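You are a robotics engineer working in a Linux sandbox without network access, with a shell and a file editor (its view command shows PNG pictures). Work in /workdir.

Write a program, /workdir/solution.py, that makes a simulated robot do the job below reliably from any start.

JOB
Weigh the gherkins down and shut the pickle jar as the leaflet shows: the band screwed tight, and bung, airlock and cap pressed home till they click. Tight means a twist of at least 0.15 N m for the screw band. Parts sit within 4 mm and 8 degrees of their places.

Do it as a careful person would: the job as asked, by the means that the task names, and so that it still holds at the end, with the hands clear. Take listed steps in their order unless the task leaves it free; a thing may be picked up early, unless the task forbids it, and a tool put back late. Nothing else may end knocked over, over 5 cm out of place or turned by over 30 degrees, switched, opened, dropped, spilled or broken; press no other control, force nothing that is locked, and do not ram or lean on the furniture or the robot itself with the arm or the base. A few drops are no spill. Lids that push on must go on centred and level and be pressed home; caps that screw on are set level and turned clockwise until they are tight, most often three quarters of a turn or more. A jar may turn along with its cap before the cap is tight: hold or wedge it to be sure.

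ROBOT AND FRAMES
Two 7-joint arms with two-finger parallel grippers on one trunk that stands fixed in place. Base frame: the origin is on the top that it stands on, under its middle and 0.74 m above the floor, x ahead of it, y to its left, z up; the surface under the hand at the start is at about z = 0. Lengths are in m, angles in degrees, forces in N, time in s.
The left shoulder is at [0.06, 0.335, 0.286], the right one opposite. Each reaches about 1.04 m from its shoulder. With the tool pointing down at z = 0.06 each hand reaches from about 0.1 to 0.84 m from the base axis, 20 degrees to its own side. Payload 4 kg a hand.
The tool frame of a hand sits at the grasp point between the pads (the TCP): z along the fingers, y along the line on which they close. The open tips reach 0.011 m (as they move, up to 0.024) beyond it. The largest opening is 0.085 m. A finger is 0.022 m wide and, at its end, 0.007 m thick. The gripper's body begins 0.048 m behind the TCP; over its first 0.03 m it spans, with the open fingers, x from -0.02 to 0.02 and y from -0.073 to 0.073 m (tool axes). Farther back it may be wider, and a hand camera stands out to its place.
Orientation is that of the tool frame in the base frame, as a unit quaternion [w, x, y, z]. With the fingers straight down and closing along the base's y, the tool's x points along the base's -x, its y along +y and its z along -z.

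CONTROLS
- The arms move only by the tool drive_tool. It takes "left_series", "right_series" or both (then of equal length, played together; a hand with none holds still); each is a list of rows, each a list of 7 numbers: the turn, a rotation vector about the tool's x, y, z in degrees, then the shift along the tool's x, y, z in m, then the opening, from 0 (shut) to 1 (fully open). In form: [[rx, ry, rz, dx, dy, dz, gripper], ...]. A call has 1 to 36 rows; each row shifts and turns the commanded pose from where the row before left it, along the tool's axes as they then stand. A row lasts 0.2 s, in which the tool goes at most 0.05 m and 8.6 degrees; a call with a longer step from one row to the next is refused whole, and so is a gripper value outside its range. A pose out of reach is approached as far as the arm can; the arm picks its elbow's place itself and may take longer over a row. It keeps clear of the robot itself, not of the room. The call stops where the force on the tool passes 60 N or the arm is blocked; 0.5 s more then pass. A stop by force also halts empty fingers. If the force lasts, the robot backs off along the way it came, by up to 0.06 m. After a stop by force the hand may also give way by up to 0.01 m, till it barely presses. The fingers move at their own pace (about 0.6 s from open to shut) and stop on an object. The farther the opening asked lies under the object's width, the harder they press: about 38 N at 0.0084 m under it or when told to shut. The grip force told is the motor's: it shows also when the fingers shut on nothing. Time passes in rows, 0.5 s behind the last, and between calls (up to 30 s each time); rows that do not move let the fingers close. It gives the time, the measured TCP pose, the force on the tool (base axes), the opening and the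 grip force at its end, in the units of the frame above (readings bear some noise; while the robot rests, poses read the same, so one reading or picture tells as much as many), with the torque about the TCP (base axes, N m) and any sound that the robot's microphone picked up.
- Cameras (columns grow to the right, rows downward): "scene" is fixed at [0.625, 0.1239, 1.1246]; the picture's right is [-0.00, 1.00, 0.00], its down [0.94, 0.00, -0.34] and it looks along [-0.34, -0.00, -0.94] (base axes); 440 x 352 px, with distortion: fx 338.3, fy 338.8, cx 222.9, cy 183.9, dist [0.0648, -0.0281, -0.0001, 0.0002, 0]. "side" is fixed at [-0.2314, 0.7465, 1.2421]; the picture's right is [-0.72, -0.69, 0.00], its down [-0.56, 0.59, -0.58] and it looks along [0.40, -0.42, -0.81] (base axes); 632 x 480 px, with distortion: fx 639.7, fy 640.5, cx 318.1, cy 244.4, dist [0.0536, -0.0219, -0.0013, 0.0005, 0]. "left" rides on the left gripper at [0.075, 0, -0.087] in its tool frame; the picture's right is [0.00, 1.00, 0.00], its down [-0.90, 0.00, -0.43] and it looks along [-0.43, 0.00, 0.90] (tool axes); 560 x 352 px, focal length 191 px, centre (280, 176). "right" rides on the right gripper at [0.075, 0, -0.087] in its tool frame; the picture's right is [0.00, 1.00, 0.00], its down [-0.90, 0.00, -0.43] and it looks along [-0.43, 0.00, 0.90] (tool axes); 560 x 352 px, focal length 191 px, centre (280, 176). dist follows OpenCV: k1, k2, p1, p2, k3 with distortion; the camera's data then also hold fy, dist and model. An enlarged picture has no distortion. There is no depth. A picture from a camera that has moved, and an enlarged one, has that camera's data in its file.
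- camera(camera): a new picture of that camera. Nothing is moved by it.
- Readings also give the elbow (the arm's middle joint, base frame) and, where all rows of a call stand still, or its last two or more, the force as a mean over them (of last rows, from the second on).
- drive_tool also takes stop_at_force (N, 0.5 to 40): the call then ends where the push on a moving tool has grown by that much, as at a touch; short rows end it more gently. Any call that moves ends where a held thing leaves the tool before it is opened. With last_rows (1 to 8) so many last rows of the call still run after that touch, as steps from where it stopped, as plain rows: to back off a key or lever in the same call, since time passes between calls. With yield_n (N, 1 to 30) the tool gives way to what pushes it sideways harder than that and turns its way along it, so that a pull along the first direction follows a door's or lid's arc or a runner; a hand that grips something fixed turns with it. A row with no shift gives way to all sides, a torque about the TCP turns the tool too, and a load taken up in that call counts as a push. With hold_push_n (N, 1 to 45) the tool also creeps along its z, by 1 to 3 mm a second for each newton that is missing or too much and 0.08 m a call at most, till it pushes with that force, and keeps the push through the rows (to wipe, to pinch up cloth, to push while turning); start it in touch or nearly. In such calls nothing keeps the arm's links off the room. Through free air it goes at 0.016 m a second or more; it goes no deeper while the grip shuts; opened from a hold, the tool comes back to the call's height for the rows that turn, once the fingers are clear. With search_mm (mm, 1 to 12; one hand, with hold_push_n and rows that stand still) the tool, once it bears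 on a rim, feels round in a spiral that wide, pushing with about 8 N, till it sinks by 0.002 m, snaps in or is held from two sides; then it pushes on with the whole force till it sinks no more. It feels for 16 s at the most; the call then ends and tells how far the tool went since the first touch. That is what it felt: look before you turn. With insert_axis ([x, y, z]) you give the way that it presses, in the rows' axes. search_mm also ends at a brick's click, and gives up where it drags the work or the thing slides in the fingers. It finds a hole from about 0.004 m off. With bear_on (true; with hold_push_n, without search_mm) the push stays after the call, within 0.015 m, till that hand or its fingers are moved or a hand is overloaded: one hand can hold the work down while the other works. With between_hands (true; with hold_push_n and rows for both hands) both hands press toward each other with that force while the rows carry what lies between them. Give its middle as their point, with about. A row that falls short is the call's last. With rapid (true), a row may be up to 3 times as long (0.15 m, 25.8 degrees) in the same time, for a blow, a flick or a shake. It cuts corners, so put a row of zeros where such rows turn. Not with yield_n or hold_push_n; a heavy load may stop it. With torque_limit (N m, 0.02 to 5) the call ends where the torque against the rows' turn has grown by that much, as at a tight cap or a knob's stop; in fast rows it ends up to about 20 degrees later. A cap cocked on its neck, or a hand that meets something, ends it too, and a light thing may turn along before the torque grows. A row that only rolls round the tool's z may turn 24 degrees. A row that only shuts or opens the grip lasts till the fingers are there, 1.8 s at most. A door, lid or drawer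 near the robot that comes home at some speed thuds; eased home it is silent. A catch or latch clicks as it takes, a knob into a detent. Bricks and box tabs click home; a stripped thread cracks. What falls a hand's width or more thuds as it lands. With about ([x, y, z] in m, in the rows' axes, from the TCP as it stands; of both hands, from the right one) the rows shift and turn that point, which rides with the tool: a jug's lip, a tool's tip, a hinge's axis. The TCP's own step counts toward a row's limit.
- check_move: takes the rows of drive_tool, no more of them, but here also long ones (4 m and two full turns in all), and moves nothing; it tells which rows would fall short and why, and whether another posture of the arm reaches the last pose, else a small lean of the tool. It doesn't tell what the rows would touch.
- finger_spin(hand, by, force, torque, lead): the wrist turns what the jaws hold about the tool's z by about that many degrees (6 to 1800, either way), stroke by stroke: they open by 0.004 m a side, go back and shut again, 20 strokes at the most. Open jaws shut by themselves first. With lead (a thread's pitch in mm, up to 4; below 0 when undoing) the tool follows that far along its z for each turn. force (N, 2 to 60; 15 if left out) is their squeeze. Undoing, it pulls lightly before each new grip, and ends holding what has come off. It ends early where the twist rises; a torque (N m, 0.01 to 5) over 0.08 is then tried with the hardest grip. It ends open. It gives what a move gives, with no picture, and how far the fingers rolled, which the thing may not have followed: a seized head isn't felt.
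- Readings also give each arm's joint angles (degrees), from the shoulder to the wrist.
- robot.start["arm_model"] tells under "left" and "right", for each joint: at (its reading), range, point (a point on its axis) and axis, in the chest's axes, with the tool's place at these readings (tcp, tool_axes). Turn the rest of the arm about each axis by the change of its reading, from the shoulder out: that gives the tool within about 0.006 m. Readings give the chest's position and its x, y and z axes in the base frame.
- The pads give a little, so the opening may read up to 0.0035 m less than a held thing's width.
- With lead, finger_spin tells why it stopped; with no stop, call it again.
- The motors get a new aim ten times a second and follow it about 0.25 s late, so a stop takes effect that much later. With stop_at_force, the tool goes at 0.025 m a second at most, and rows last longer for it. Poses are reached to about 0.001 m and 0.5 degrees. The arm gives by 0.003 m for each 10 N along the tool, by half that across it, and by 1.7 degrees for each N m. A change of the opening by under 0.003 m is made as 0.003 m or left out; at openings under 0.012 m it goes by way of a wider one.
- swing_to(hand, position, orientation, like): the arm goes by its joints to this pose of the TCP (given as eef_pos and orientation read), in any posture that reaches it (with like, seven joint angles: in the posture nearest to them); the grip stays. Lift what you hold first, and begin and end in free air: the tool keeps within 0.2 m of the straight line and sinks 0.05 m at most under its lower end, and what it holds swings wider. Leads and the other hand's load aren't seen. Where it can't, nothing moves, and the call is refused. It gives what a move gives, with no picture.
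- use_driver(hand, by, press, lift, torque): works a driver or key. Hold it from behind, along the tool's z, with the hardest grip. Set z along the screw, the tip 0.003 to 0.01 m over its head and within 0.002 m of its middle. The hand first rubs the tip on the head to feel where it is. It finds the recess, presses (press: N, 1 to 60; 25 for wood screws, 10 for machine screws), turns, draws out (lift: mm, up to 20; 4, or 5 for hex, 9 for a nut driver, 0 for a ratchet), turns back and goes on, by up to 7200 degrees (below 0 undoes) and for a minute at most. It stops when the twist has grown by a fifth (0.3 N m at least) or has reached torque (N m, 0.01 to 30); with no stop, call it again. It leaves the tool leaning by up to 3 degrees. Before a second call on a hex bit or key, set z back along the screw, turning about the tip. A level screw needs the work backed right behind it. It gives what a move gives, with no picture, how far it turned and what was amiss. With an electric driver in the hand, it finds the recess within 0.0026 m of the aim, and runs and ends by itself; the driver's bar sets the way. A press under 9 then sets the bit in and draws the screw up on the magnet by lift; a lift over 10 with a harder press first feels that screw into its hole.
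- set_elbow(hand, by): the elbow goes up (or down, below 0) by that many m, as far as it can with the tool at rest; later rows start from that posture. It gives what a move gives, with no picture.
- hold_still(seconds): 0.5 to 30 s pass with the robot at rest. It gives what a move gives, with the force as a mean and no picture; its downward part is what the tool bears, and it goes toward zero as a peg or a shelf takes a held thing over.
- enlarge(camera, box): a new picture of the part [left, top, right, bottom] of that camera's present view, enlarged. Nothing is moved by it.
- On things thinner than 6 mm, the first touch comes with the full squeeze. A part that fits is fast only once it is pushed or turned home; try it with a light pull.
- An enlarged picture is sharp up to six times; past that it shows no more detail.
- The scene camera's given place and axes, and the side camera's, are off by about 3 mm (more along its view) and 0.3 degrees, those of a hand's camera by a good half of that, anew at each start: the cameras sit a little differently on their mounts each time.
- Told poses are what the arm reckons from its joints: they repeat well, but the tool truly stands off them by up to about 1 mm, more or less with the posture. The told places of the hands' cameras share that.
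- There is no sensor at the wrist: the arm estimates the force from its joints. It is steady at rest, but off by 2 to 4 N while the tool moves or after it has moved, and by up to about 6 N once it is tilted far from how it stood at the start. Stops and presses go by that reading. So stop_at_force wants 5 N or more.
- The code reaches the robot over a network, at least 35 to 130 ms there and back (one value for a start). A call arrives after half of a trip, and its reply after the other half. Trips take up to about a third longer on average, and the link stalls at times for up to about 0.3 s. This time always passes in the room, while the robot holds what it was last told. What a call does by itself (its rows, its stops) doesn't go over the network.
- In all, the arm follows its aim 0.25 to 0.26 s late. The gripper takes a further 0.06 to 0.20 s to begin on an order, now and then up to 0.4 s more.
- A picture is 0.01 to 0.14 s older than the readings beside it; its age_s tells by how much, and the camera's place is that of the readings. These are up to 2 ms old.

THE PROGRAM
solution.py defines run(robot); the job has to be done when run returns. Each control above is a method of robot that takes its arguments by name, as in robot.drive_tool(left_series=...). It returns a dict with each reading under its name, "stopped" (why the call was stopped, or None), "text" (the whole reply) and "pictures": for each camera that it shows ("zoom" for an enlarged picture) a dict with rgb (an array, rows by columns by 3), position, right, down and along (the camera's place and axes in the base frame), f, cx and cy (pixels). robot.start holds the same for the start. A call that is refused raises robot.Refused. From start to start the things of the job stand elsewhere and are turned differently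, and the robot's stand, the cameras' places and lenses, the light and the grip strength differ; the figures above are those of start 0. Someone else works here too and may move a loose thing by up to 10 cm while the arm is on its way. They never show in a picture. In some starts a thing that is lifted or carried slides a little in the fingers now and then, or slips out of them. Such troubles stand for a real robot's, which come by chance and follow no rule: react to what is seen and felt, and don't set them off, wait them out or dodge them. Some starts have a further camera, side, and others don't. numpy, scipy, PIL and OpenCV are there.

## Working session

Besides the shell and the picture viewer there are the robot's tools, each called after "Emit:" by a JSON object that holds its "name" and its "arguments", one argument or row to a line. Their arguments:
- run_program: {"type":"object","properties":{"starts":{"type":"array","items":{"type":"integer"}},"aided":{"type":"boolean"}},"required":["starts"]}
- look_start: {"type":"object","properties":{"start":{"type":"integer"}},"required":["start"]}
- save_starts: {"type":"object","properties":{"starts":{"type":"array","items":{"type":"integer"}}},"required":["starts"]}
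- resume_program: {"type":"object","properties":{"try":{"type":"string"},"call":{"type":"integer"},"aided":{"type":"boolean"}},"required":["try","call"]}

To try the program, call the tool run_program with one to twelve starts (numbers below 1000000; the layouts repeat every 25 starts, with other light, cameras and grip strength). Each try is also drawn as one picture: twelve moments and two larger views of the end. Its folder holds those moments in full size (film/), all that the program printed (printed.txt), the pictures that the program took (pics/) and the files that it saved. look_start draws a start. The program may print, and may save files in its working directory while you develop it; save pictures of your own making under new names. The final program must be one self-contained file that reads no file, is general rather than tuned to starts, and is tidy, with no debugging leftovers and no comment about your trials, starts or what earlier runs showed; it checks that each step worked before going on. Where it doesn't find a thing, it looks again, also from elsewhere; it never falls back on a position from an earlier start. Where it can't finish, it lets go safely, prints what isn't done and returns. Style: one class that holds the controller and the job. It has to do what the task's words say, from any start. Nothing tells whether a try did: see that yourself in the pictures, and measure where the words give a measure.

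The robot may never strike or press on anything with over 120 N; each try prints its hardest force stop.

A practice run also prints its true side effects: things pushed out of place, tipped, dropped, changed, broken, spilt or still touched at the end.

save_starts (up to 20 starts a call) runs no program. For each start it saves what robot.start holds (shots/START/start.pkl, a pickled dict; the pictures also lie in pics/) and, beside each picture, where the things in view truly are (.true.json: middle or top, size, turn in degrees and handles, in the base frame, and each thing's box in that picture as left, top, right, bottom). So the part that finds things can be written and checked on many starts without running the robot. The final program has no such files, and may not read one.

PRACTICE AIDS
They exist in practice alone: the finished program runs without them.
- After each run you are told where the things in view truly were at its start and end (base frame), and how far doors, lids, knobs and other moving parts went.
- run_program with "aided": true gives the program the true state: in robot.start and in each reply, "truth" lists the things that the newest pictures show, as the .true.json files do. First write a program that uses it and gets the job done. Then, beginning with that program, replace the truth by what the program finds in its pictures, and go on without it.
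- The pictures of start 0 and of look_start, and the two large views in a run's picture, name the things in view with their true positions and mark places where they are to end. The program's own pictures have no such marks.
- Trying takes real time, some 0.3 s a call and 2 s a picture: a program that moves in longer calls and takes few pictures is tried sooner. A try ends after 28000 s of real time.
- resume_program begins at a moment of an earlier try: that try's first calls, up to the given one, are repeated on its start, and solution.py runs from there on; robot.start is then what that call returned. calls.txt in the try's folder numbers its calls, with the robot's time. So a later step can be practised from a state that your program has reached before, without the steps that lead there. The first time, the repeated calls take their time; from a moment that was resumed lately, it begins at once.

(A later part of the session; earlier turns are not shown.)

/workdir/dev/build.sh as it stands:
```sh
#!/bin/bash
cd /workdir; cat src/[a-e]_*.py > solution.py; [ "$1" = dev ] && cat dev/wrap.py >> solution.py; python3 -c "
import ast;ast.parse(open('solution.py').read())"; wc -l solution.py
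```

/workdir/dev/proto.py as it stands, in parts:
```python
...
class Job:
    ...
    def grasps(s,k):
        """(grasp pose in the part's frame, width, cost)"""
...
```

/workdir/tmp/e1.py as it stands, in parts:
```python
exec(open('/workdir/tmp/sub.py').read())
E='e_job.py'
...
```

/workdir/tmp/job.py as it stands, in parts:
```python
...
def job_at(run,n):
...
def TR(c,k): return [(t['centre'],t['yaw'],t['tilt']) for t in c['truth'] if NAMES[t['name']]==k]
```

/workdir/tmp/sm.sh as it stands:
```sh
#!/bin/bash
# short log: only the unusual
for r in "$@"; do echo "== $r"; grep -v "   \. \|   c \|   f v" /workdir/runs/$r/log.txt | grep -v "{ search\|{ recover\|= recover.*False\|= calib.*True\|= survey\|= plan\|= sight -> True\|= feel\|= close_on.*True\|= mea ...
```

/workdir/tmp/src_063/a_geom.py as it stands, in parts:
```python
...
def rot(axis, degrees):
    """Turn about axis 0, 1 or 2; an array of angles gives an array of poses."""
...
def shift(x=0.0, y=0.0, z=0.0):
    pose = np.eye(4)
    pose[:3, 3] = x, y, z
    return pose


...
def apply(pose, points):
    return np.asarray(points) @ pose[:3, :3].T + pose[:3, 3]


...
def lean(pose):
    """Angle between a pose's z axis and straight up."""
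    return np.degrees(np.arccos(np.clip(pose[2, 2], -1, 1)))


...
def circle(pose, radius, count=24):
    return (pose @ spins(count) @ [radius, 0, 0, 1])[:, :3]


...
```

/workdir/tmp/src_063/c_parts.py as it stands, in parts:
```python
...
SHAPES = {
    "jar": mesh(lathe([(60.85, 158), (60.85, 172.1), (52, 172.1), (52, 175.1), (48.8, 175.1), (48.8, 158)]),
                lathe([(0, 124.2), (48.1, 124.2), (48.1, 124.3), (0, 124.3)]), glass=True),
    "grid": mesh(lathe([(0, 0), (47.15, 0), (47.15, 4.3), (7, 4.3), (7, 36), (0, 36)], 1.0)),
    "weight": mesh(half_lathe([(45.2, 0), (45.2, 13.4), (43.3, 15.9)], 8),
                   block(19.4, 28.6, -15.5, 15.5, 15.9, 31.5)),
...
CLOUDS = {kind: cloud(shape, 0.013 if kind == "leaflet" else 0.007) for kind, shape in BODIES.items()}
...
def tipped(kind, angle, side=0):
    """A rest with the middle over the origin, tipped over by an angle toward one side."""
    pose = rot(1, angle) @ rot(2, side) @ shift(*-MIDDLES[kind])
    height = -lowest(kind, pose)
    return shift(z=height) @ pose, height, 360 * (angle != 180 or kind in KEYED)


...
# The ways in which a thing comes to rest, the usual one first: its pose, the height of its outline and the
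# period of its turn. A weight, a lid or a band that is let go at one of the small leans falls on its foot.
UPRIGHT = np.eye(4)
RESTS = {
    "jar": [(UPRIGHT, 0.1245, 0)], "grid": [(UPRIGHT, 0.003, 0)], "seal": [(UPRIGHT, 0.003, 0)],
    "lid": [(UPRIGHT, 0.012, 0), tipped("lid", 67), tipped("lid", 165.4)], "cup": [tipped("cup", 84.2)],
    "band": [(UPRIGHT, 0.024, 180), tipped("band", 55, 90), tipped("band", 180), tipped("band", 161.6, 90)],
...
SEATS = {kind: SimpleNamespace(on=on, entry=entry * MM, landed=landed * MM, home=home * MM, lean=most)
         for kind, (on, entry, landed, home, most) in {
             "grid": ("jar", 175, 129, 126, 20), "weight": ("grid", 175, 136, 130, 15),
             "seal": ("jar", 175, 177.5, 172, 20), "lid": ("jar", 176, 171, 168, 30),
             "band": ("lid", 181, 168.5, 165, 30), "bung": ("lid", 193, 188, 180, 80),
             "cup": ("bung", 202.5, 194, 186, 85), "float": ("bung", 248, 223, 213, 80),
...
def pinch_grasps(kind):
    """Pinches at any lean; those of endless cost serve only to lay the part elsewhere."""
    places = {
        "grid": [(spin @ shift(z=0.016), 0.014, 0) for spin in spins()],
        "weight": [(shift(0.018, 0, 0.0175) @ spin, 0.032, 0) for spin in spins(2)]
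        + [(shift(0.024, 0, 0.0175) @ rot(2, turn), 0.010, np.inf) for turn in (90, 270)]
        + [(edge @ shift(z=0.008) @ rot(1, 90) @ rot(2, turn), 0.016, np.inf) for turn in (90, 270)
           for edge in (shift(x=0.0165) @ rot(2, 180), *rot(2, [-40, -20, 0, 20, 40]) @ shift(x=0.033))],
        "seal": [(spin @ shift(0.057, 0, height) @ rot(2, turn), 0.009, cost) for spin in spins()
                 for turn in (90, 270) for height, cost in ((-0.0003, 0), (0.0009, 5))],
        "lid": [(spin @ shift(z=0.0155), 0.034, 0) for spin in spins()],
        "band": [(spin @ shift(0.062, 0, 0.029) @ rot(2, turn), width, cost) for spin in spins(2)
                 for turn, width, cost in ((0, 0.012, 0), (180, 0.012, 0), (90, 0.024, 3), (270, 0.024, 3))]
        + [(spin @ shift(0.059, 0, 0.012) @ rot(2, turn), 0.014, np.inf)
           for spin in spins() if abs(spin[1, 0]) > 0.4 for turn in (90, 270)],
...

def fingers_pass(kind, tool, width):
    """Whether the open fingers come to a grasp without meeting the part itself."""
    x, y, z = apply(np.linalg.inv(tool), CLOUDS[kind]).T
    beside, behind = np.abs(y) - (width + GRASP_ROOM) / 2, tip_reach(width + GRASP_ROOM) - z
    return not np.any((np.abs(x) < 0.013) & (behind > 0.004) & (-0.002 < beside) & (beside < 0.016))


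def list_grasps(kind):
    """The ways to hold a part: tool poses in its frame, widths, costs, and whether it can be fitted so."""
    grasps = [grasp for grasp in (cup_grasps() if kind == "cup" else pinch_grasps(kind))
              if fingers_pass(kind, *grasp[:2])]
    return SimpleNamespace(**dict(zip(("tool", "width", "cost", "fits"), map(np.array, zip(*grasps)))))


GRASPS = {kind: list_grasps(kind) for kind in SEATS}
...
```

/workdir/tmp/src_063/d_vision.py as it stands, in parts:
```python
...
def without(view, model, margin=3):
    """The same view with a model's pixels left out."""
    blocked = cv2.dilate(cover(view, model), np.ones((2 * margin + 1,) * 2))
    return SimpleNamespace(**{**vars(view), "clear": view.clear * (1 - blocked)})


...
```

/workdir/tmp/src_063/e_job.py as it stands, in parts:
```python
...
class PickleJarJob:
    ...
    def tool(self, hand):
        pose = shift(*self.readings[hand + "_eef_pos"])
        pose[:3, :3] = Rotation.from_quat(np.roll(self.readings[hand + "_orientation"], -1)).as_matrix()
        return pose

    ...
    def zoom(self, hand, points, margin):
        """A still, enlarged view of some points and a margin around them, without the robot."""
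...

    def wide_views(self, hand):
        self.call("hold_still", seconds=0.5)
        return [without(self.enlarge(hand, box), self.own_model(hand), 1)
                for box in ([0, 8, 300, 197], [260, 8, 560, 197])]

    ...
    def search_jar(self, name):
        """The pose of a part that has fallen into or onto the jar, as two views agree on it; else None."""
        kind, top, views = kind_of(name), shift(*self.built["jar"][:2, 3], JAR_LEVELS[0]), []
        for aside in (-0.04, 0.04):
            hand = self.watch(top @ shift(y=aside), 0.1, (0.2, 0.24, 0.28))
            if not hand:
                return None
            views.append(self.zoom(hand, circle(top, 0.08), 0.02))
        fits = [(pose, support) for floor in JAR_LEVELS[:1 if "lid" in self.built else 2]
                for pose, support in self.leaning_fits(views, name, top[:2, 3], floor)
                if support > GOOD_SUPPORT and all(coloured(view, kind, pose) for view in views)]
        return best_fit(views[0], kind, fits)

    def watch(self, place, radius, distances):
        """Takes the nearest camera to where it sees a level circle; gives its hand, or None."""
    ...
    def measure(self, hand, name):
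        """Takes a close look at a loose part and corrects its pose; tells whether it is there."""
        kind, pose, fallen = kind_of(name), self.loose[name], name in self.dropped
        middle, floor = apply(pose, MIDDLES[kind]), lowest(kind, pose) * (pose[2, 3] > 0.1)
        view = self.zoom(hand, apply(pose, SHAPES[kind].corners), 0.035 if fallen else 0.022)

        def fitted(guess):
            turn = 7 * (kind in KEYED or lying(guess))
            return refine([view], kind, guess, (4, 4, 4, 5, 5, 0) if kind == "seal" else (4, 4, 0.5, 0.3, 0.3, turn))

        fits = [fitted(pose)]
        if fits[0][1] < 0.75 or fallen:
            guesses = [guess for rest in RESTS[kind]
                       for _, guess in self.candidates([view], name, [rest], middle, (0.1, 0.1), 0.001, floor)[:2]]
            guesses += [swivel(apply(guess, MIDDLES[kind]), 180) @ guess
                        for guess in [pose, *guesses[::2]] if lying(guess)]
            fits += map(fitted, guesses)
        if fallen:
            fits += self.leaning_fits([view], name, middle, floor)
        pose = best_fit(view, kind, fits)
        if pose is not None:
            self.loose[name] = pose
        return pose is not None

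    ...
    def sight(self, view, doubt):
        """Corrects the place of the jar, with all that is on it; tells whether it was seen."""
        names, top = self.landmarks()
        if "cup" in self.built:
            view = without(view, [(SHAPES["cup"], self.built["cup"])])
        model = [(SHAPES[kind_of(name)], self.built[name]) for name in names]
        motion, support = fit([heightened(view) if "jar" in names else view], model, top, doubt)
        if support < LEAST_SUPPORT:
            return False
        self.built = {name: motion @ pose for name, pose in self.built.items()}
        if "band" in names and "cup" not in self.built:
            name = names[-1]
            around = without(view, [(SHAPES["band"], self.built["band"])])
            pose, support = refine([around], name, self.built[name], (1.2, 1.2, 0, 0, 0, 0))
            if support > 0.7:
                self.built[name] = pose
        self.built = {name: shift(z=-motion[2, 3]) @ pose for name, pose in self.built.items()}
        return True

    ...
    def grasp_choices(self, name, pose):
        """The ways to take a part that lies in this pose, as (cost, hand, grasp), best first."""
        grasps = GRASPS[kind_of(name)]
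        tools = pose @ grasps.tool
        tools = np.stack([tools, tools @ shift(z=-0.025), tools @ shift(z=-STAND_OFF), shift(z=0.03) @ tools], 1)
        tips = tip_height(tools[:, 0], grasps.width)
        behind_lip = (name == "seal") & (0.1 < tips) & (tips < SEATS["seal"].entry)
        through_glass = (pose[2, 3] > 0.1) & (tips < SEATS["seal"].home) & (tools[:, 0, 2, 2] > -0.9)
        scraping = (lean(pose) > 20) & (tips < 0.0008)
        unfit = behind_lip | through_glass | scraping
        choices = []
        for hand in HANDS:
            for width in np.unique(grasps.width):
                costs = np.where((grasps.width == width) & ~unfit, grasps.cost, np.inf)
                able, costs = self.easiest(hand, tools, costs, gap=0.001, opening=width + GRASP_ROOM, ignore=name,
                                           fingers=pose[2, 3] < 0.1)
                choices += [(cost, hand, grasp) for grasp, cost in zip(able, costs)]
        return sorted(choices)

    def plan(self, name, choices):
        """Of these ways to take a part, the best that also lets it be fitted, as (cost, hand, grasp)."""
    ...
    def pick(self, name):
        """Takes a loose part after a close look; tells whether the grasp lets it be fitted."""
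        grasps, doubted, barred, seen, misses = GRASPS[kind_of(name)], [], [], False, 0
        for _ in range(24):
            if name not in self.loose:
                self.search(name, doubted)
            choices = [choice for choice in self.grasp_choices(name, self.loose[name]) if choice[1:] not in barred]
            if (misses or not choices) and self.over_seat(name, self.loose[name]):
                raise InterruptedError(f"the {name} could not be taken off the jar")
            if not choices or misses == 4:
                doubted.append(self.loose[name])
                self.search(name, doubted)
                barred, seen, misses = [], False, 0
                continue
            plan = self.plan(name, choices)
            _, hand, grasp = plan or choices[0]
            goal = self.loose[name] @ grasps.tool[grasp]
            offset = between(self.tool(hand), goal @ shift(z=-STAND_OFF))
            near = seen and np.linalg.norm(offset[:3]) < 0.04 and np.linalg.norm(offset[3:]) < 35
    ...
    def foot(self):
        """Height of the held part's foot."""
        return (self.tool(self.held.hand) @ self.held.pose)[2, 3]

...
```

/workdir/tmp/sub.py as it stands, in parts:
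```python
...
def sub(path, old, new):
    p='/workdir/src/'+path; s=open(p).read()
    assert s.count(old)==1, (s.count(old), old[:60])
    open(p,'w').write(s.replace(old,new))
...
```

```bash
cd /workdir; cat tmp/lg.sh; tmp/lg.sh 064_start4 595 660 a | grep -v "f v" | cut -c1-200 | head -90; cat tmp/t2.py; cat tmp/job.py
```

```text
#!/bin/bash
# lg.sh run from to [all]
if [ -n "$4" ]; then awk -v a=$2 -v b=$3 '$1>=a && $1<=b' /workdir/runs/$1/log.txt | cut -c1-190
else awk -v a=$2 -v b=$3 '$1>=a && $1<=b' /workdir/runs/$1/log.txt | grep -v "   \. \|   c \|   f v" | cut -c1-190; fi
 595   DROP bung r 47 up 36 T(520,20,191 f170 y142 t63) T(497,48,88 f0 y-9 t0)
 595   { recover bung
 596       . drive l (516.0,6.7,333.4 y-30 t179.8) F [ 0.4  1.2 -1.1] w0.0/24  Mz-0.18
 596    { search bung
 597         . drive l (516.0,6.7,333.1 y-30 t179.7) F [ 0.1  1.3 -1. ] w85.2/0  Mz-0.19
 598         . swing l (475.1,20.5,283.4 y-30 t179.8) F [ 1.1 -0.3 -1.7] w85.2/0  [-36  30  -1  71   1  80  -7]
 601         . drive l (475.4,20.6,283.2 y-30 t179.7) F [ 1.2 -0.3 -2. ] w85.2/0  Mz-0.04
 602         . swing l (475.9,101.2,283.8 y-30 t179.9) F [ 1.4  1.  -0.8] w85.2/0  [-28  24   0  80   0  76   1]
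 604         c bung [(0.49, [522.0, 11.0]), (0.48, [510.0, 29.0])]
 604     = search_jar bung -> (522.0,10.2,185.6 y98 t62.5) T(520,20,191 f170 y142 t63)
 604    = search bung -> None (522.0,10.2,185.6 y98 t62.5)T(520,20,191 f170 y142 t63)
 604   = recover bung -> False 
 604   { pick bung
 604    = plan bung -> (7.111,left,379) 
 605       . drive l (475.9,100.6,283.6 y-30 t179.7) F [ 1.3  1.  -0.9] w85.2/0  Mz-0.08
 606       . swing l (506.4,109.1,267.4 y68 t117.4) F [0.1 2.5 1.1] w85.2/0  [  6  29   1 111 -73  69 -28]
 607       . swing l (506.6,108.2,237.7 y68 t117.4) F [0.9 1.9 1.8] w85.2/0  [  6  33   1 113 -75  67 -22]
 609        c bung []
 609        c bung [(0.3, [518.0, 9.0])]
 609        c bung [(0.19, [509.0, 97.0])]
 609        c bung [(0.16, [522.0, 74.0])]
 609        c bung [(0.27, [523.0, 35.0]), (0.26, [536.0, 51.0])]
 609    = measure left bung -> True (521.6,8.9,185.7 y98 t62.6)T(520,20,191 f170 y142 t63)
 609    = plan bung -> (7.018,left,380) 
 610       . drive l (506.5,108.2,237.6 y68 t117.5) F [0.7 1.8 2.1] w42.4/0  Mz-0.50
 611       . swing l (504.9,104.6,242.8 y72 t122.1) F [1.6 2.2 0.1] w42.4/0  [  4  29   2 113 -73  63 -28]
 612        . drive l (511.4,66.4,219.8 y72 t122.5) F [0.2 3.2 0.8] w42.0/0  Mz-0.30
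 613         . drive l (514.1,55.7,214.2 y72 t122.5) F [-0.1  3.1  1.3] w42.4/0 STOP Mz-0.33
 614         . drive l (514.1,55.8,214.1 y72 t122.5) F [0.3 2.5 0.8] w42.0/0 STOP Mz-0.34
 614     = feel left -> 0.01773 
 615        . drive l (504.1,104.7,242.9 y72 t122.3) F [-1.4  2.3  0.8] w42.4/0  Mz-0.23
 615    = close_on left -> False 
 615    = plan bung -> (7.026,left,379) 
 616       . drive l (503.8,104.2,242.6 y72 t122.3) F [-2.   3.6  0.5] w85.2/0  Mz-0.16
 617       . swing l (506.5,107.0,237.4 y68 t117.4) F [-0.4  3.1  1.8] w85.2/0  [  7  33   0 112 -75  67 -23]
 619        c bung []
 619        c bung [(0.29, [518.0, 9.0])]
 619        c bung [(0.19, [508.0, 101.0])]
 619        c bung [(0.33, [531.0, 11.0]), (0.11, [520.0, 96.0])]
 619        c bung [(0.28, [521.0, 40.0]), (0.25, [538.0, 37.0])]
 619    = measure left bung -> True (521.8,8.6,185.5 y98 t62.6)T(520,20,191 f170 y142 t63)
 619    = plan bung -> (7.13,left,379) 
 620       . drive l (506.4,107.1,237.3 y68 t117.5) F [-0.5  3.1  1.7] w42.0/0  Mz-0.28
 621       . swing l (506.3,107.1,237.1 y69 t117.4) F [-0.4  2.9  1.7] w42.0/0  [  7  33   0 113 -75  67 -23]
 622        . drive l (511.8,67.9,217.3 y68 t117.4) F [2.5 3.5 3.3] w42.0/0  Mz-0.49
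 623         . drive l (513.1,58.3,213.1 y69 t117.5) F [2.2 4.  1.1] w42.0/0 STOP Mz-0.52
 624         . drive l (513.3,57.9,213.2 y68 t117.4) F [1.7 3.4 2. ] w42.0/0 STOP Mz-0.52
 624     = feel left -> 0.01997 
 625        . drive l (506.2,107.3,235.9 y69 t117.6) F [-0.1  3.9 -1.1] w42.0/0  Mz-0.25
 625    = close_on left -> False 
 625    = plan bung -> (7.282,left,381) 
 626       . drive l (505.2,107.1,235.6 y69 t117.5) F [ 0.   4.  -1.4] w85.2/0  Mz-0.24
 627       . swing l (503.4,100.1,249.6 y75 t126.9) F [0.5 2.2 1.1] w85.2/0  [  2  25   0 112 -69  57 -35]
 629        c bung [(0.38, [524.0, -4.0]), (0.09, [526.0, 63.0])]
 629        c bung [(0.65, [515.0, -18.0]), (0.27, [517.0, 43.0])]
 629        c bung [(0.7, [517.0, -16.0]), (0.21, [509.0, 44.0])]
 629        c bung [(0.21, [531.0, 28.0]), (0.05, [517.0, 68.0])]
 629        c bung [(0.59, [522.0, 14.0]), (0.58, [524.0, -3.0])]
 629    = measure left bung -> True (521.5,8.8,185.6 y97 t62.6)T(520,20,191 f170 y142 t63)
 629    = plan bung -> (7.081,left,381) 
 630       . drive l (503.3,100.2,249.1 y75 t126.8) F [0.4 2.2 1.1] w41.6/0  Mz-0.41
 631       . swing l (504.4,101.0,249.7 y74 t126.9) F [0.2 2.3 1.5] w41.6/0  [  2  26   0 112 -68  58 -35]
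 632        . drive l (511.7,64.9,221.7 y74 t126.9) F [1.2 2.6 0.1] w41.6/0  Mz-0.46
 633         . drive l (513.6,54.9,214.5 y74 t126.9) F [1.3 3.7 0.8] w41.6/0 STOP Mz-0.57
 634         . drive l (514.2,54.8,214.7 y74 t126.9) F [0.8 3.1 0.9] w41.6/1 STOP Mz-0.47
 634     = feel left -> 0.01697 
 635        . drive l (503.8,100.8,248.8 y75 t127.3) F [0.4 1.2 0.9] w41.6/0  Mz-0.41
 635    = close_on left -> False 
 635    = plan bung -> (7.984,left,382) 
 636       . drive l (503.9,100.6,248.6 y75 t127.3) F [0.6 1.1 0.8] w85.2/0  Mz-0.44
 637       . swing l (503.4,96.4,255.0 y77 t131.9) F [0.9 1.2 0.3] w85.2/0  [ -2  22   1 111 -64  54 -43]
 639        c bung [(0.35, [523.0, 8.0]), (0.1, [526.0, 62.0])]
 639        c bung [(0.7, [530.0, -0.0]), (0.24, [516.0, 49.0])]
 639        c bung [(0.62, [526.0, 27.0]), (0.16, [537.0, 61.0])]
 639        c bung [(0.45, [523.0, -10.0]), (0.15, [529.0, 26.0])]
 639        c bung [(0.53, [522.0, 15.0]), (0.53, [520.0, 28.0])]
 639    = measure left bung -> True (521.3,8.9,185.5 y97 t62.7)T(520,20,191 f170 y142 t63)
 639    = plan bung -> (7.924,left,382) 
 640       . drive l (503.3,96.4,254.9 y77 t131.8) F [0.9 1.3 0.2] w42.4/0  Mz-0.40
 641       . swing l (503.3,96.4,254.9 y77 t131.8) F [0.9 1.  0.2] w42.4/0  [ -2  22   1 111 -64  54 -43]
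 642        . drive l (510.6,63.7,223.9 y77 t131.6) F [ 1.3  2.4 -0.2] w42.4/0  Mz-0.46
 643         . drive l (513.7,53.6,215.4 y77 t131.6) F [1.2 2.2 1.5] w42.4/0 STOP Mz-0.51
 644         . drive l (513.5,53.6,215.4 y77 t131.6) F [1.3 2.4 1.6] w42.4/0 STOP Mz-0.54
 644     = feel left -> 0.01627 
 645        . drive l (502.1,96.6,254.5 y77 t131.8) F [1.7 1.4 0.1] w42.4/0  Mz-0.53
 645    = close_on left -> False 
 645    { search bung .
 646         . drive l (502.3,95.8,254.6 y77 t131.7) F [0.7 1.1 0.4] w85.2/0  Mz-0.40
 647         . swing l (475.8,20.7,283.4 y-30 t179.9) F [ 0.5 -0.3 -0.4] w85.2/0  [-35  30  -2  71   1  79  -7]
 650         . drive l (475.7,20.8,283.5 y-30 t179.9) F [ 0.7 -0.2 -0.5] w85.2/0  Mz-0.04
exec(open('/workdir/tmp/job.py').read())
import sys
ims=[]
for a in sys.argv[1:]:
    run,ns,name=a.split(':'); name=name.replace('_',' '); kind=kind_of(name); t0=time.time()
    J=[job_at(run,n) for n in ns.split(',')]; j,_,c=J[0]; views=[x[1] for x in J]; j.loose.pop(name,None)
    top=j.built['jar'][:2,3]; print(a,TR(c,kind),'baseline',np.linalg.norm(views[0].pose[:3,3]-views[-1].pose[:3,3]))
    fits=[f for floor in JAR_LEVELS[:1 if 'lid' in j.built else 2] for f in j.leaning_fits(views,name,top,floor)]
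    fits=[(p,s,all(coloured(v,kind,p) for v in views),s*s*visible_edges(views[0],[(SHAPES[kind],p)])[2].sum()) for p,s in fits]
    fits.sort(key=lambda f:-f[1])
    for p,s,col,m in fits[:4]: print('  su %.2f col %d merit %.0f'%(s,col,m),apply(p,MIDDLES[kind])*1e3,'lean %.0f low %.0f'%(lean(p),lowest(kind,p)*1e3))
    print('  t',time.time()-t0,rss())
    if fits: ims+=[draw(v,[(SHAPES[kind],fits[0][0])],0.7) for v in views]
sheet(ims,4)
exec(open('/workdir/dev/off.py').read())
exec(open('/workdir/src/e_job.py').read())
import pickle,resource
def job_at(run,n):
    c=json.load(open(f'/workdir/runs/{run}/v{n}.json'))
    j=PickleJarJob.__new__(PickleJarJob); j.loose={k:np.array(p) for k,p in c['loose'].items()}; j.built={k:np.array(p) for k,p in c['built'].items()}
    j.tint=pickle.load(open(sorted(glob.glob(f'/workdir/runs/{run}/state*.pkl'))[0],'rb'))['tint']
    j.readings={}; j.opening=dict(c['w']); j.gherkins=90.; j.dropped=set(); j.trail={h:[] for h in HANDS}
    for h in HANDS:
        T=np.array(c['tool'][h]); j.readings[h+'_eef_pos']=T[:3,3]; j.readings[h+'_orientation']=np.roll(Rotation.from_matrix(T[:3,:3]).as_quat(),1)
        j.readings[h+'_joint angles']=np.array(c['q'][h])*JOINT_SIGNS[h]; j.readings[h+'_opening']=c['w'][h]
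    j.held=c['held'] and SimpleNamespace(hand=c['camera'],name=c['held'][0],pose=np.array(c['held'][1]),width=c['w'][c['camera']])
    v=untinted(load(f'/workdir/runs/{run}/v{n}',np.array(c['cal'])),j.tint[c['camera']])
    return j,v,c
def rss(): return resource.getrusage(0).ru_maxrss//1024
def TR(c,k): return [(t['centre'],t['yaw'],t['tilt']) for t in c['truth'] if NAMES[t['name']]==k]
```

```bash
cd /workdir; tmp/lg.sh 064_start17 643 660 a | grep -v "f v" | cut -c1-160 | head -20; ls runs/064_start17 | grep "^v6[4-5]"; tmp/sm.sh 064_start{10,15} | cut -c1-200 | tail -60
```

```text
 643   DROP cap r 44 up 71 T(304,-14,195 f180 y-61 t8) T(341,1,88 f0 y-91 t0)
 643   { recover cap
 644       . drive l (300.6,-14.4,410.4 y-45 t169.8) F [ 2.2 -0.4 -1.4] w0.0/24  Mz-0.14
 644    { search cap
 645         . swing l (227.0,335.0,516.7 y10 t159.9) F [ 0.  -3.2 -1.6] w0.0/24  [  0 -30   1  90   0 100  -8]
 646         . drive r (227.2,-335.3,517.1 y-18 t159.9) F [ 0.4 -0.2 -3. ] w85.3/0  Mz-0.06
 647         . swing r (327.9,-60.2,283.8 y60 t179.8) F [ 0.   0.2 -1.1] w85.3/0  [ 44  12   2  98  -1  71 -14]
 650         . swing r (227.4,-335.4,517.0 y15 t159.8) F [ 0.6 -0.1 -3. ] w85.3/0  [  1 -30  -2  90   0 100 -15]
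 651         . drive l (227.3,334.8,516.7 y11 t159.9) F [ 0.  -3.  -1.5] w85.3/0  Mz0.16
 652         . swing l (327.9,60.9,283.5 y-60 t179.9) F [ 0.3 -1.7  1.2] w85.3/0  [-44  12  -1  98   0  71  15]
 654         c cap [(0.31, [308.0, -14.0]), (0.29, [300.0, -17.0])]
 654     = search_jar cap -> None T(304,-14,195 f180 y-61 t8)
 655        . swing l (227.4,335.5,516.8 y-16 t159.8) F [-2.2 -3.6 -1.7] w85.3/0  [ -1 -30   2  90   0 100  16]
 656        . drive r (227.7,-335.3,517.0 y16 t159.8) F [ 0.5 -0.1 -3. ] w85.3/0  Mz-0.12
 657        . swing r (280.9,-24.1,247.7 y30 t179.7) F [-0.2  1.5 -1.7] w85.3/0  [ 53  13   2 103  -1  64  25]
 660        c cap [(0.05, [204.0, -78.0]), (0.04, [216.0, -66.0])]
v643.json
v643.png
v649.json
v649.png
v654.json
v654.png
v659.json
v659.png
== 064_start10
43:grid 
  55   TODO {np.str_('cup'), np.str_('weight 1'), np.str_('weight 2'), np.str_('band')}
74:weight1 
  92   DROP weight 1 r 59 up 53 T(276,-44,160 f113 y-78 t56) T(419,385,16 f0 y99 t0) T(290,-50,88 f0 y-90 t0)
 102     = search_jar weight 1 -> None T(276,-44,160 f113 y-78 t56) T(419,385,16 f0 y99 t0)
 160  END ['grid'] t 321.2 cpu 111.730225248
== 064_start15
43:grid 
  56   TODO {np.str_('band'), np.str_('cup'), np.str_('weight 2'), np.str_('cap')}
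78:weight1 113:weight2 
 129     >> drive_tool ['heard: thud']
 131   DROP weight 2 r 40 up 39 T(297,-146,15 f-9 y159 t124) T(341,28,146 f130 y90 t0) T(340,0,88 f0 y-90 t0)
 142     = search_jar weight 2 -> None T(297,-146,15 f-9 y159 t124) T(341,28,146 f130 y90 t0)
 148    = search weight 2 -> None (327.1,-163.5,0.0 y151 t0.0)T(297,-146,15 f-9 y159 t124) T(341,28,146 f130 y90 t0)
 168   = pick weight 2 -> False 
 168   { put_aside
 175   = put_aside -> None 
215:seal 250:lid 285:band 
 301     >> drive_tool ['heard: thud']
 303   DROP band r 52 up 33 T(491,-289,23 f-3 y78 t177) T(340,0,88 f0 y-90 t0)
 313     = search_jar band -> None T(493,-289,23 f0 y78 t180)
 319    = search band -> None (494.0,-290.0,0.0 y84 t0.0)T(493,-289,23 f0 y78 t180)
 336   = pick band -> False 
 336   { put_aside
 337    REFUSED swing_to it found no way there; nothing moved
 345   = put_aside -> None 
(119.6,False) (230.5,False) (21.01,True) 488:bung 529:cup 
 547   DROP cup r 36 up 48 T(354,-22,199 f174 y177 t84) T(340,5,88 f0 y-95 t0)
 558     = search_jar cup -> (326.6,-35.1,198.1 y1 t85.3) T(354,-22,199 f174 y177 t84)
 558    = search cup -> None (326.6,-35.1,198.1 y1 t85.3)T(354,-22,199 f174 y177 t84)
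 568    = close_on left -> False 
 578    = close_on left -> False 
 588    = close_on left -> False 
 598    = close_on left -> False 
 609     = search_jar cup -> (326.5,-35.1,197.9 y88 t85.4) T(354,-22,199 f174 y177 t84)
 668  END ['grid', 'weight 1', 'weight 2', 'seal', 'lid', 'band', 'bung'] t 1403.3 cpu 390.455566921
```

```bash
cd /workdir; python tmp/t2.py 064_start17:649,654:cap 2>&1 | tail; tmp/lg.sh 064_start15 558 600 a | grep -v "f v\|   c " | cut -c1-160 | head -40; ls runs/064_start10 | grep "^v\(9\|10\).*png"
```

```text
064_start17:649,654:cap [([0.304, -0.014, 0.195], -61.0, 8)] baseline 0.006039111945607449
  su 0.40 col 1 merit 12 [303.78 -14.85 193.85] lean 10 low 179
  su 0.39 col 0 merit 13 [320.98 -35.02 203.35] lean 82 low 181
  su 0.37 col 1 merit 11 [302.6  -14.87 191.12] lean 5 low 178
  su 0.34 col 0 merit 9 [320.05 -36.05 199.  ] lean 97 low 177
  t 2.876986265182495 118
 558     = search_jar cup -> (326.6,-35.1,198.1 y1 t85.3) T(354,-22,199 f174 y177 t84)
 558    = search cup -> None (326.6,-35.1,198.1 y1 t85.3)T(354,-22,199 f174 y177 t84)
 558   = recover cup -> False 
 558   { pick cup
 558    = plan cup -> (6.436,left,18) 
 559       . drive l (328.0,66.1,283.2 y-60 t179.8) F [0.1 0.7 0.3] w84.8/0  Mz-0.02
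 560       . swing l (393.9,0.0,277.4 y-156 t149.7) F [-1.1  0.2  0.1] w84.8/0  [-26  34  -3  73 -24  90 130]
 562    = measure left cup -> True (326.8,-34.2,196.9 y25 t84.3)T(354,-22,199 f174 y177 t84)
 562    = plan cup -> (5.695,left,18) 
 563       . drive l (394.0,-0.1,277.8 y-156 t149.7) F [-0.9  0.3  0. ] w48.0/0  Mz-0.19
 564       . swing l (394.9,-2.1,277.7 y-155 t150.6) F [-0.1  0.  -0.2] w48.0/0  [-28  35  -3  70 -22  92 127]
 565        . drive l (373.7,-12.8,238.2 y-155 t150.9) F [0.4 0.9 1. ] w48.0/0  Mz-0.05
 566         . drive l (368.0,-15.6,225.1 y-155 t151.0) F [0.6 0.8 2.1] w48.0/0 STOP Mz0.06
 567         . drive l (367.9,-15.8,225.2 y-155 t151.0) F [0.2 0.7 1.4] w48.0/0 STOP Mz0.03
 567     = feel left -> 0.01466 
 568        . drive l (395.4,-1.9,277.3 y-155 t150.5) F [-0.1 -0.4 -1.5] w48.0/0  Mz-0.20
 568    = close_on left -> False 
 568    = plan cup -> (6.399,left,24) 
 569       . drive l (395.3,-2.1,277.1 y-155 t150.5) F [-0.1 -0.3 -1.2] w84.8/0  Mz-0.19
 570       . swing l (390.4,-4.3,281.4 y-155 t155.6) F [-0.3 -0.1  0.7] w84.8/0  [-30  32  -4  72 -18  89 124]
 572    = measure left cup -> True (326.8,-34.4,196.7 y25 t84.2)T(354,-22,199 f174 y177 t84)
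 572    = plan cup -> (6.345,left,24) 
 573       . drive l (390.3,-4.6,281.6 y-155 t155.6) F [-0.2 -0.1  0.7] w48.0/0  Mz-0.22
 574       . swing l (390.3,-4.6,281.7 y-154 t156.0) F [-0.3  0.5  0.5] w48.0/0  [-30  32  -4  73 -18  88 124]
 575        . drive l (371.8,-13.5,239.9 y-155 t155.9) F [0.4 0.9 1.3] w48.0/0  Mz0.04
 576         . drive l (366.5,-15.5,225.1 y-155 t155.4) F [0.3 0.7 2.7] w48.0/0 STOP Mz0.02
 577         . drive l (366.7,-15.8,225.0 y-155 t155.7) F [0.7 0.7 2.1] w48.0/0 STOP Mz-0.09
 577     = feel left -> 0.01312 
 578        . drive l (389.9,-3.9,281.4 y-155 t155.8) F [-1.4 -0.3  0. ] w48.0/0  Mz-0.17
 578    = close_on left -> False 
 578    = plan cup -> (6.378,left,12) 
 579       . drive l (389.7,-3.7,281.2 y-155 t155.8) F [-1.2 -0.3  0. ] w84.8/0  Mz-0.17
 580       . swing l (397.9,-0.8,273.9 y-155 t145.8) F [-0.8 -0.4  1.2] w84.8/0  [-26  38  -3  69 -25  95 129]
 582    = measure left cup -> True (327.0,-34.0,196.6 y25 t84.3)T(354,-22,199 f174 y177 t84)
 582    = plan cup -> (6.497,left,12) 
 583       . drive l (397.9,-0.6,273.8 y-155 t145.8) F [-0.8 -0.5  1.2] w48.0/0  Mz-0.04
 584       . swing l (398.9,0.1,272.6 y-155 t145.8) F [-0.6 -0.3  1.5] w48.0/0  [-26  38  -3  69 -25  95 129]
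 585        . drive l (375.3,-12.2,236.7 y-155 t145.8) F [1.  0.3 1.3] w48.0/0  Mz-0.02
 586         . drive l (368.8,-13.8,225.1 y-155 t145.8) F [0.1 0.6 1.8] w48.0/0 STOP Mz0.10
 587         . drive l (368.8,-14.0,225.1 y-155 t145.8) F [-0.3  1.1  1.5] w48.0/1 STOP Mz0.15
v10.png
v102.png
v106.png
v107.png
v92.png
v98.png
```

View /workdir/tmp/m.png

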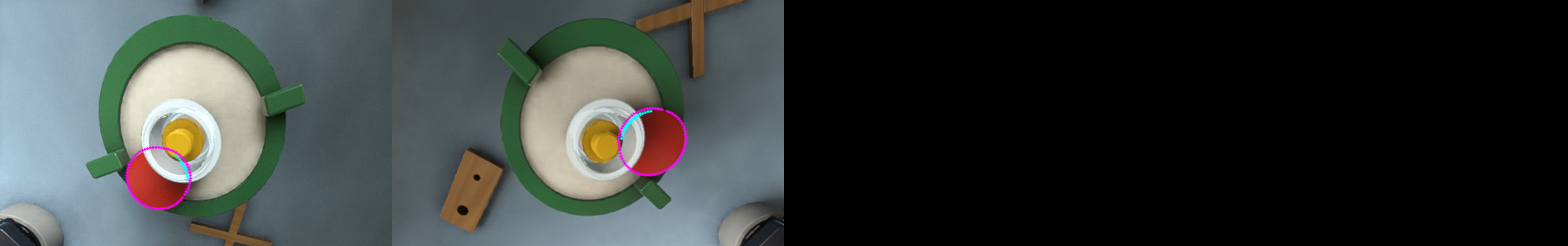

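```bash
cd /workdir; cat > tmp/ed.py <<'EOF'
exec(open('/workdir/tmp/sub.py').read())
sub('c_parts.py','''def fingers_pass(kind, tool, width):
    """Whether the open fingers come to a grasp without meeting the part itself."""
    x, y, z = apply(np.linalg.inv(tool), CLOUDS[kind]).T''','''def fingers_pass(points, tool, width):
    """Whether the open fingers come to a grasp without meeting any of these points."""
    x, y, z = apply(np.linalg.inv(tool), points).T''')
sub('c_parts.py','if fingers_pass(kind, *grasp[:2])]','if fingers_pass(CLOUDS[kind], *grasp[:2])]')
sub('e_job.py','''        unfit = behind_lip | through_glass | scraping
''','''        unfit = behind_lip | through_glass | scraping
        if pose[2, 3] > 0.1 and "band" in self.built:
            around = np.vstack([apply(self.built[other], CLOUDS[other]) for other in ("band", "lid", "bung", "cup")
                                if other in self.built])
            unfit |= [not fingers_pass(around, tool, width) for tool, width in zip(tools[:, 0], grasps.width)]
''')
sub('e_job.py','''            hand = self.watch(top @ shift(y=aside), 0.1, (0.2, 0.24, 0.28))
            if not hand:
                return None
            views.append(self.zoom(hand, circle(top, 0.08), 0.02))
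''','''            hand = self.watch(top @ shift(x=aside), 0.1, (0.2, 0.24, 0.28))
            if not hand:
                return None
            views.append(self.past_cup(self.zoom(hand, circle(top, 0.08), 0.02)))
''')
sub('e_job.py','''        if "cup" in self.built:
            view = without(view, [(SHAPES["cup"], self.built["cup"])])
        model =''','''        view = self.past_cup(view)
        model =''')
sub('e_job.py','''    def wide_views(self, hand):
''','''    def past_cup(self, view):
        """A view without the cup, once that stands on the jar and hides what is behind it."""
        return without(view, [(SHAPES["cup"], self.built["cup"])]) if "cup" in self.built else view

    def wide_views(self, hand):
''')
sub('e_job.py','''0.035 if fallen else 0.022)

''','''0.035 if fallen else 0.022)
        view = self.past_cup(view) if 0.1 < floor < SEATS["cup"].entry else view

''')
EOF
python tmp/ed.py; sed -i 's/views=\[x\[1\] for x in J\]/views=[j.past_cup(x[1]) for x in J]/' tmp/t2.py; python tmp/t2.py 064_start17:649,654:cap 2>&1 | tail -6
cat > tmp/t3.py <<'EOF'
exec(open('/workdir/tmp/job.py').read())
import sys
for run,n,name,pose in [('064_start4',609,'bung',None),('064_start15',562,'cup',None),('064_start17',654,'cap',shift(.304,-.0148,.182)),('064_start1',718,'cap',None)]:
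    ns=sorted(int(f.split('/v')[-1][:-5]) for f in glob.glob(f'/workdir/runs/{run}/v*.json')); n=min(ns,key=lambda k:abs(k-n))
    j,v,c=job_at(run,n); t0=time.time()
    if pose is None: pose=j.loose.get(name)
    if run=='064_start1': pose=shift(.246,.020)@rot(2,150)@tipped('cap',90)[0]
    j.loose[name]=pose
    ch=j.grasp_choices(name,pose); G=GRASPS[name]
    print(run,n,TR(c,name),len(ch),time.time()-t0)
    for cost,h,g in ch[:5]:
        T=pose@G.tool[g]; print('  %.1f'%cost,h,g,G.fits[g],(T[:3,3]*1e3).round(),'lean %.0f'%lean(T),'z',T[:3,2].round(2),'y',T[:3,1].round(2))
    print('  plan',j.plan(name,ch))
EOF
python tmp/t3.py
```

```text
064_start17:649,654:cap [([0.304, -0.014, 0.195], -61.0, 8)] baseline 0.006039111945607449
  su 0.69 col 1 merit 21 [303.21 -14.95 195.31] lean 21 low 178
  su 0.68 col 1 merit 21 [302.27 -14.63 195.36] lean 25 low 177
  su 0.63 col 1 merit 18 [304.3  -13.77 193.52] lean 2 low 182
  su 0.42 col 1 merit 10 [300.   -15.33 189.7 ] lean 80 low 167
  t 2.0498366355895996 119
064_start4 609 [([0.52, 0.02, 0.191], 142.0, 63)] 34 0.05747723579406738
  18.4 left 38 True [521.  35. 212.] lean 165 z [-0.18 -0.17 -0.97] y [-0.94 -0.27  0.22]
  19.3 left 4 True [518.  33. 213.] lean 177 z [ 0.01 -0.04 -1.  ] y [-0.99 -0.15 -0.  ]
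  19.5 left 456 True [521.  35. 212.] lean 165 z [-0.18 -0.17 -0.97] y [ 0.94  0.27 -0.22]
  20.4 left 424 True [518.  33. 213.] lean 177 z [ 0.01 -0.04 -1.  ] y [0.99 0.15 0.  ]
  20.8 left 3 True [519.  32. 213.] lean 178 z [-0.    0.04 -1.  ] y [-0.99 -0.15 -0.  ]
  plan (np.float64(21.090317849182842), 'left', np.int64(38))
064_start15 562 [([0.354, -0.022, 0.199], 177.0, 84)] 54 0.03683781623840332
  10.0 left 58 True [363. -20. 215.] lean 172 z [-0.06  0.12 -0.99] y [-0.43  0.89  0.14]
  18.4 right 59 True [363. -20. 215.] lean 172 z [-0.06  0.12 -0.99] y [ 0.43 -0.89 -0.14]
  21.2 right 121 True [367. -23. 219.] lean 157 z [-0.31  0.23 -0.92] y [ 0.42 -0.83 -0.36]
  21.4 left 120 True [367. -23. 219.] lean 157 z [-0.31  0.23 -0.92] y [-0.42  0.83  0.36]
  21.6 left 59 True [363. -20. 215.] lean 172 z [-0.06  0.12 -0.99] y [ 0.43 -0.89 -0.14]
  plan (np.float64(25.75673024295947), 'left', np.int64(120))
064_start17 654 [([0.304, -0.014, 0.195], -61.0, 8)] 74 0.05665326118469238
  4.8 right 414 True [303. -15. 213.] lean 170 z [ 0.17 -0.   -0.98] y [-0. -1.  0.]
  5.4 left 414 True [303. -15. 213.] lean 170 z [ 0.17 -0.   -0.98] y [-0. -1.  0.]
  5.5 right 14 True [303. -15. 213.] lean 170 z [ 0.17  0.   -0.98] y [0. 1. 0.]
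  6.0 left 14 True [303. -15. 213.] lean 170 z [ 0.17  0.   -0.98] y [0. 1. 0.]
  6.7 right 415 True [303. -15. 213.] lean 165 z [ 0.26 -0.   -0.97] y [-0. -1.  0.]
  plan (np.float64(5.4137490800312555), 'right', np.int64(414))
064_start1 718 [([0.246, 0.02, 0.021], 150.0, 90)] 30 0.07119131088256836
  17.9 right 421 True [230.  29.  29.] lean 135 z [ 0.61 -0.35 -0.71] y [0.5  0.87 0.  ]
  19.3 right 422 True [231.  29.  30.] lean 140 z [ 0.56 -0.32 -0.77] y [0.5  0.87 0.  ]
  20.7 right 423 True [232.  28.  32.] lean 145 z [ 0.5  -0.29 -0.82] y [0.5  0.87 0.  ]
  20.9 right 420 True [230.  30.  27.] lean 130 z [ 0.66 -0.38 -0.64] y [0.5  0.87 0.  ]
  21.7 right 7 True [230.  29.  29.] lean 135 z [ 0.61 -0.35 -0.71] y [-0.5  -0.87  0.  ]
  plan (np.float64(21.394953691214557), 'right', np.int64(421))
```

```bash
cd /workdir; cat > tmp/ed.py <<'EOF'
exec(open('/workdir/tmp/sub.py').read())
sub('c_parts.py','''    "jar": [(UPRIGHT, 0.1245, 0)], "grid": [(UPRIGHT, 0.003, 0)], "seal": [(UPRIGHT, 0.003, 0)],
''','''    "jar": [(UPRIGHT, 0.1245, 0)], "seal": [(UPRIGHT, 0.003, 0)],
    "grid": [(UPRIGHT, 0.003, 0), tipped("grid", 50), tipped("grid", 141.7)],
''')
sub('c_parts.py','''# period of its turn. A weight, a lid or a band that is let go at one of the small leans falls on its foot.''','''# period of its turn. A grid, weight, lid or band that is let go at one of the small leans falls on its foot.''')
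sub('c_parts.py','''        "grid": [(spin @ shift(z=0.016), 0.014, 0) for spin in spins()],
''','''        "grid": [(spin @ shift(z=0.016), 0.014, 0) for spin in spins()]
        + [(spin @ shift(0.032, 0, 0.002) @ rot(1, 90) @ rot(2, turn), 0.004, np.inf)
           for spin in spins(12) for turn in (90, 270)],
''')
sub('e_job.py','''            if not choices or misses == 4:
''','''            if not choices and not seen and misses < 4:
                hand = self.watch(shift(*self.loose[name][:3, 3]), 0.06, (0.2, 0.24, 0.28))
                seen = hand is not None and self.measure(hand, name)
                misses = misses if seen else 4
                continue
            if not choices or misses == 4:
''')
EOF
python tmp/ed.py; cat dev/exp.sh; cat tmp/x_rec.py; ls runs/064_start16/*.pkl runs/064_start1/*.pkl runs/064_start15/*.pkl; cat dev/wrap.py
```

```text
#!/bin/bash
# exp.sh statefile [experiment.py] : dev build that restores a saved job state; without experiment it goes on with the job
cd /workdir; dev/build.sh dev >/dev/null
python3 - "$1" >> solution.py <<'P'
import sys,base64,re
print("STATE=%r"%base64.b64encode(open(sys.argv[1],'rb').read()))
print('''
import base64
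def restore(robot):
    j=J(robot); vars(j).update(pickle.loads(base64.b64decode(STATE))); D.job=j
    j.trail=getattr(j,'trail')
    return j
def truth(j,*ks,cam='scene'):
    r=j.robot.camera(camera=cam); D.n+=1
    for t in r['truth']:
        if NAMES[t['name']] in ks: print('  T',NAMES[t['name']],t['centre'],t['yaw'],t['tilt'],t['foot_top_z'])
def run(robot):
    job=restore(robot)
    def work():
        for name in STEPS:
            if name in job.done: continue
            if name not in job.built: job.fit_part(name)
            if name=='band': job.tighten()
            job.done.append(name)
    job.work=work
    try: job.run()
    except Exception: traceback.print_exc(file=_log); print(traceback.format_exc()[-500:])
    L('END',job.done,'t',job.readings['t'],'cpu',time.process_time()-D.t0)
''')
P
[ -n "$2" ] && cat "$2" >> solution.py; python3 -c "import ast;ast.parse(open('solution.py').read())"
def run(robot):
    job=restore(robot)
    if not hasattr(job,'tint') or True:
        job.tint={**dict.fromkeys(HANDS,0.0),**job.tint}
    name=next(n for n in STEPS if n not in job.done)
    def work():
        if not job.recover(name): job.fit_part(name)
        job.done.append(name)
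    job.work=work
    try: job.run()
    except Exception: traceback.print_exc(file=_log); print(traceback.format_exc()[-500:])
    L('END',job.done,'t',job.readings['t'],'cpu',time.process_time()-D.t0)
runs/064_start1/state133.pkl
runs/064_start1/state151.pkl
runs/064_start1/state246.pkl
runs/064_start1/state262.pkl
runs/064_start1/state310.pkl
runs/064_start1/state343.pkl
runs/064_start1/state378.pkl
runs/064_start1/state43.pkl
runs/064_start1/state484.pkl
runs/064_start1/state522.pkl
runs/064_start1/state571.pkl
runs/064_start1/state613.pkl
runs/064_start1/state648.pkl
runs/064_start1/state666.pkl
runs/064_start1/state76.pkl
runs/064_start1/state91.pkl
runs/064_start15/state113.pkl
runs/064_start15/state131.pkl
runs/064_start15/state215.pkl
runs/064_start15/state250.pkl
runs/064_start15/state285.pkl
runs/064_start15/state303.pkl
runs/064_start15/state382.pkl
runs/064_start15/state43.pkl
runs/064_start15/state488.pkl
runs/064_start15/state529.pkl
runs/064_start15/state547.pkl
runs/064_start15/state78.pkl
runs/064_start16/state43.pkl
runs/064_start16/state60.pkl


# ======== DEV ONLY
import sys, json, time, traceback, pickle
from PIL import Image
_out=sys.stdout; _log=open('log.txt','w',buffering=1)
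np.set_printoptions(precision=1,suppress=True,linewidth=200)
J=PickleJarJob; D=SimpleNamespace(n=0,pic=0,truth={},job=None,depth=0,t0=time.process_time(),start={})
NAMES={'pressing grid':'grid','rubber seal':'seal','jar lid':'lid','screw band':'band','rubber bung':'bung','airlock cup':'cup','airlock float':'float','airlock cap':'cap','seal holder':'cross','airlock holder':'rack','pickle jar':'jar','leaflet':'leaflet','marble weight':'weight'}
def L(*a): print(f"{D.n:4d}",' '*D.depth,*a,file=_log)
def P(p): return 'None' if p is None else f"({p[0,3]*1e3:.1f},{p[1,3]*1e3:.1f},{p[2,3]*1e3:.1f} y{heading(p[:,0]):.0f} t{lean(p):.1f})"
def TR(k): return ' '.join(f"T({t['centre'][0]*1e3:.0f},{t['centre'][1]*1e3:.0f},{t['centre'][2]*1e3:.0f} f{t['foot_top_z'][0]*1e3:.0f} y{t['yaw']:.0f} t{t['tilt']})" for t in D.truth.get(k,[]))
def F(x):
    if isinstance(x,np.ndarray) and x.shape==(4,4): return P(x)
    if isinstance(x,(float,np.floating)): return f"{x:.4g}"
    if isinstance(x,tuple): return '('+','.join(map(F,x))+')'
    if isinstance(x,(str,int,bool,np.bool_,np.integer,type(None))): return str(x)
    return '.'
_call=J.call
def call(s,control,**a):
    D.job=s
    try: r=_call(s,control,**a)
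    except s.robot.Refused as e: D.n+=1; L('REFUSED',control,str(e)[:200]); raise
    except InterruptedError as e: D.n+=1; L('SLIP',control,str(e),[P(s.tool(h)) for h in HANDS]); raise
    D.n+=1
    if r.get('truth') and control in('enlarge','camera'):
        D.truth={}
        for t in r['truth']: D.truth.setdefault(NAMES[t['name']],[]).append(t)
    ex=[l[:150] for l in r['text'].split('\n') if not l.startswith(('left','right','chest','t:','taken','stopped in row')) and 'of its own' not in l and control!='enlarge']
    if r['stopped'] and 'as much as was asked' not in r['stopped']: ex.append(r['stopped'][:200])
    if ex: L('  >>',control,ex)
    if control=='enlarge':
        D.pic=D.n; pic=r['pictures']['zoom']; Image.fromarray(pic['rgb']).save(f'v{D.n}.png',compress_level=1)
        json.dump({**{k:(v.tolist() if hasattr(v,'tolist') else v) for k,v in pic.items() if k!='rgb'},'tool':{h:s.tool(h).tolist() for h in HANDS},'q':{h:s.joints(h).tolist() for h in HANDS},'w':{h:s.readings[h+'_opening'] for h in HANDS},'cal':s.camera_error.get(a['camera'],np.eye(4)).tolist(),'camera':a['camera'],'truth':r.get('truth'),'held':s.held and [s.held.name,s.held.pose.tolist()],'built':{k:v.tolist() for k,v in s.built.items()},'loose':{k:v.tolist() for k,v in s.loose.items()}},open(f'v{D.n}.json','w'))
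    if control in('drive_tool','swing_to'):
        h=a.get('hand') or [k for k in a if k.endswith('series')][0][:-7]
        L('   .',control[:5],h[0],P(s.tool(h)),'F',s.force(h),'w%.1f/%.0f'%(s.readings[h+'_opening']*1e3,s.readings[h+'_gripper_force']),'STOP' if r['stopped'] else '',np.round(s.joints(h)).astype(int) if control=='swing_to' else 'Mz%.2f'%s.readings[h+'_wrist_torque'][2])
    return r
J.call=call
_fit=fit
def fit(views,model,frame,doubt):
    m,su=_fit(views,model,frame,doubt); L('   f v%d'%D.pic,[float(d) for d in doubt],'su %.2f'%su,between(frame,m@frame)*[1e3,1e3,1e3,1,1,1]); return m,su
def hook(name,after=None):
    f=getattr(J,name)
    def g(s,*a,**k):
        if name in('fit_part','tighten','recover'): pickle.dump({k:v for k,v in vars(s).items() if k not in('robot','readings','work')},open(f'state{D.n}.pkl','wb'))
        if name in('fit_part','pick','lower','search','put_aside','press','tighten','twist','recover'): L('{',name,*map(F,a))
        D.depth+=1
        try: r=f(s,*a,**k)
        finally: D.depth-=1
        L('=',name,*[x for x in a if isinstance(x,str)],'->',F(r),after(s,*a) if after else ''); return r
    setattr(J,name,g)
hook('search_jar',lambda s,n:TR(kind_of(n)))
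for n in('fit_part','pick','lower','put_aside','press','tighten','twist','close_on','calibrate','plan','sits','recover'): hook(n)
hook('survey',lambda s:' '.join(k+P(v) for k,v in {**s.built,**s.loose}.items()))
hook('search',lambda s,n,*w:P(s.loose[n])+TR(kind_of(n)))
hook('measure',lambda s,h,n:P(s.loose[n])+TR(kind_of(n)))
hook('measure_hold',lambda s:s.held.name+P(s.tool(s.held.hand)@s.held.pose)+TR(kind_of(s.held.name)))
hook('sight',lambda s,*a:P(s.built['jar'])+TR('jar'))
hook('inspect',lambda s,h,n,e:TR(kind_of(n)))
hook('feel',lambda s,*a,**k:P(s.tool(s.held.hand)@s.held.pose) if s.held else '')
_cand=J.candidates
def cand(s,views,name,*a):
    r=_cand(s,views,name,*a); L('   c',name,[(round(sc,2),np.round(p[:2,3]*1e3).tolist()) for sc,p in r[:2]]); return r
J.candidates=cand
_route=J.route
def route(s,h,q,room):
    r=_route(s,h,q,room)
    if r is None: L('NO ROUTE',room,h,s.joints(h),q,s.clearance(h)(np.array([s.joints(h),q]))*1e3)
    return r
J.route=route
def run(robot):
    job=J(robot)
    try: job.run()
    except Exception: traceback.print_exc(file=_log); print(traceback.format_exc()[-500:])
    L('END',job.done,'t',job.readings['t'],'cpu',time.process_time()-D.t0)
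```

```bash
cd /workdir; dev/exp.sh runs/064_start16/state60.pkl tmp/x_rec.py; sed -n 56,64p runs/064_start16/calls.txt | cut -c1-120
```

```text
56 100.6 s swing_to
57 102.7 s swing_to
58 103.7 s drive_tool
59 104.9 s drive_tool
60 104.9 s enlarge
61 107.9 s drive_tool
62 109.5 s drive_tool
63 110.9 s swing_to
64 112.0 s hold_still
```

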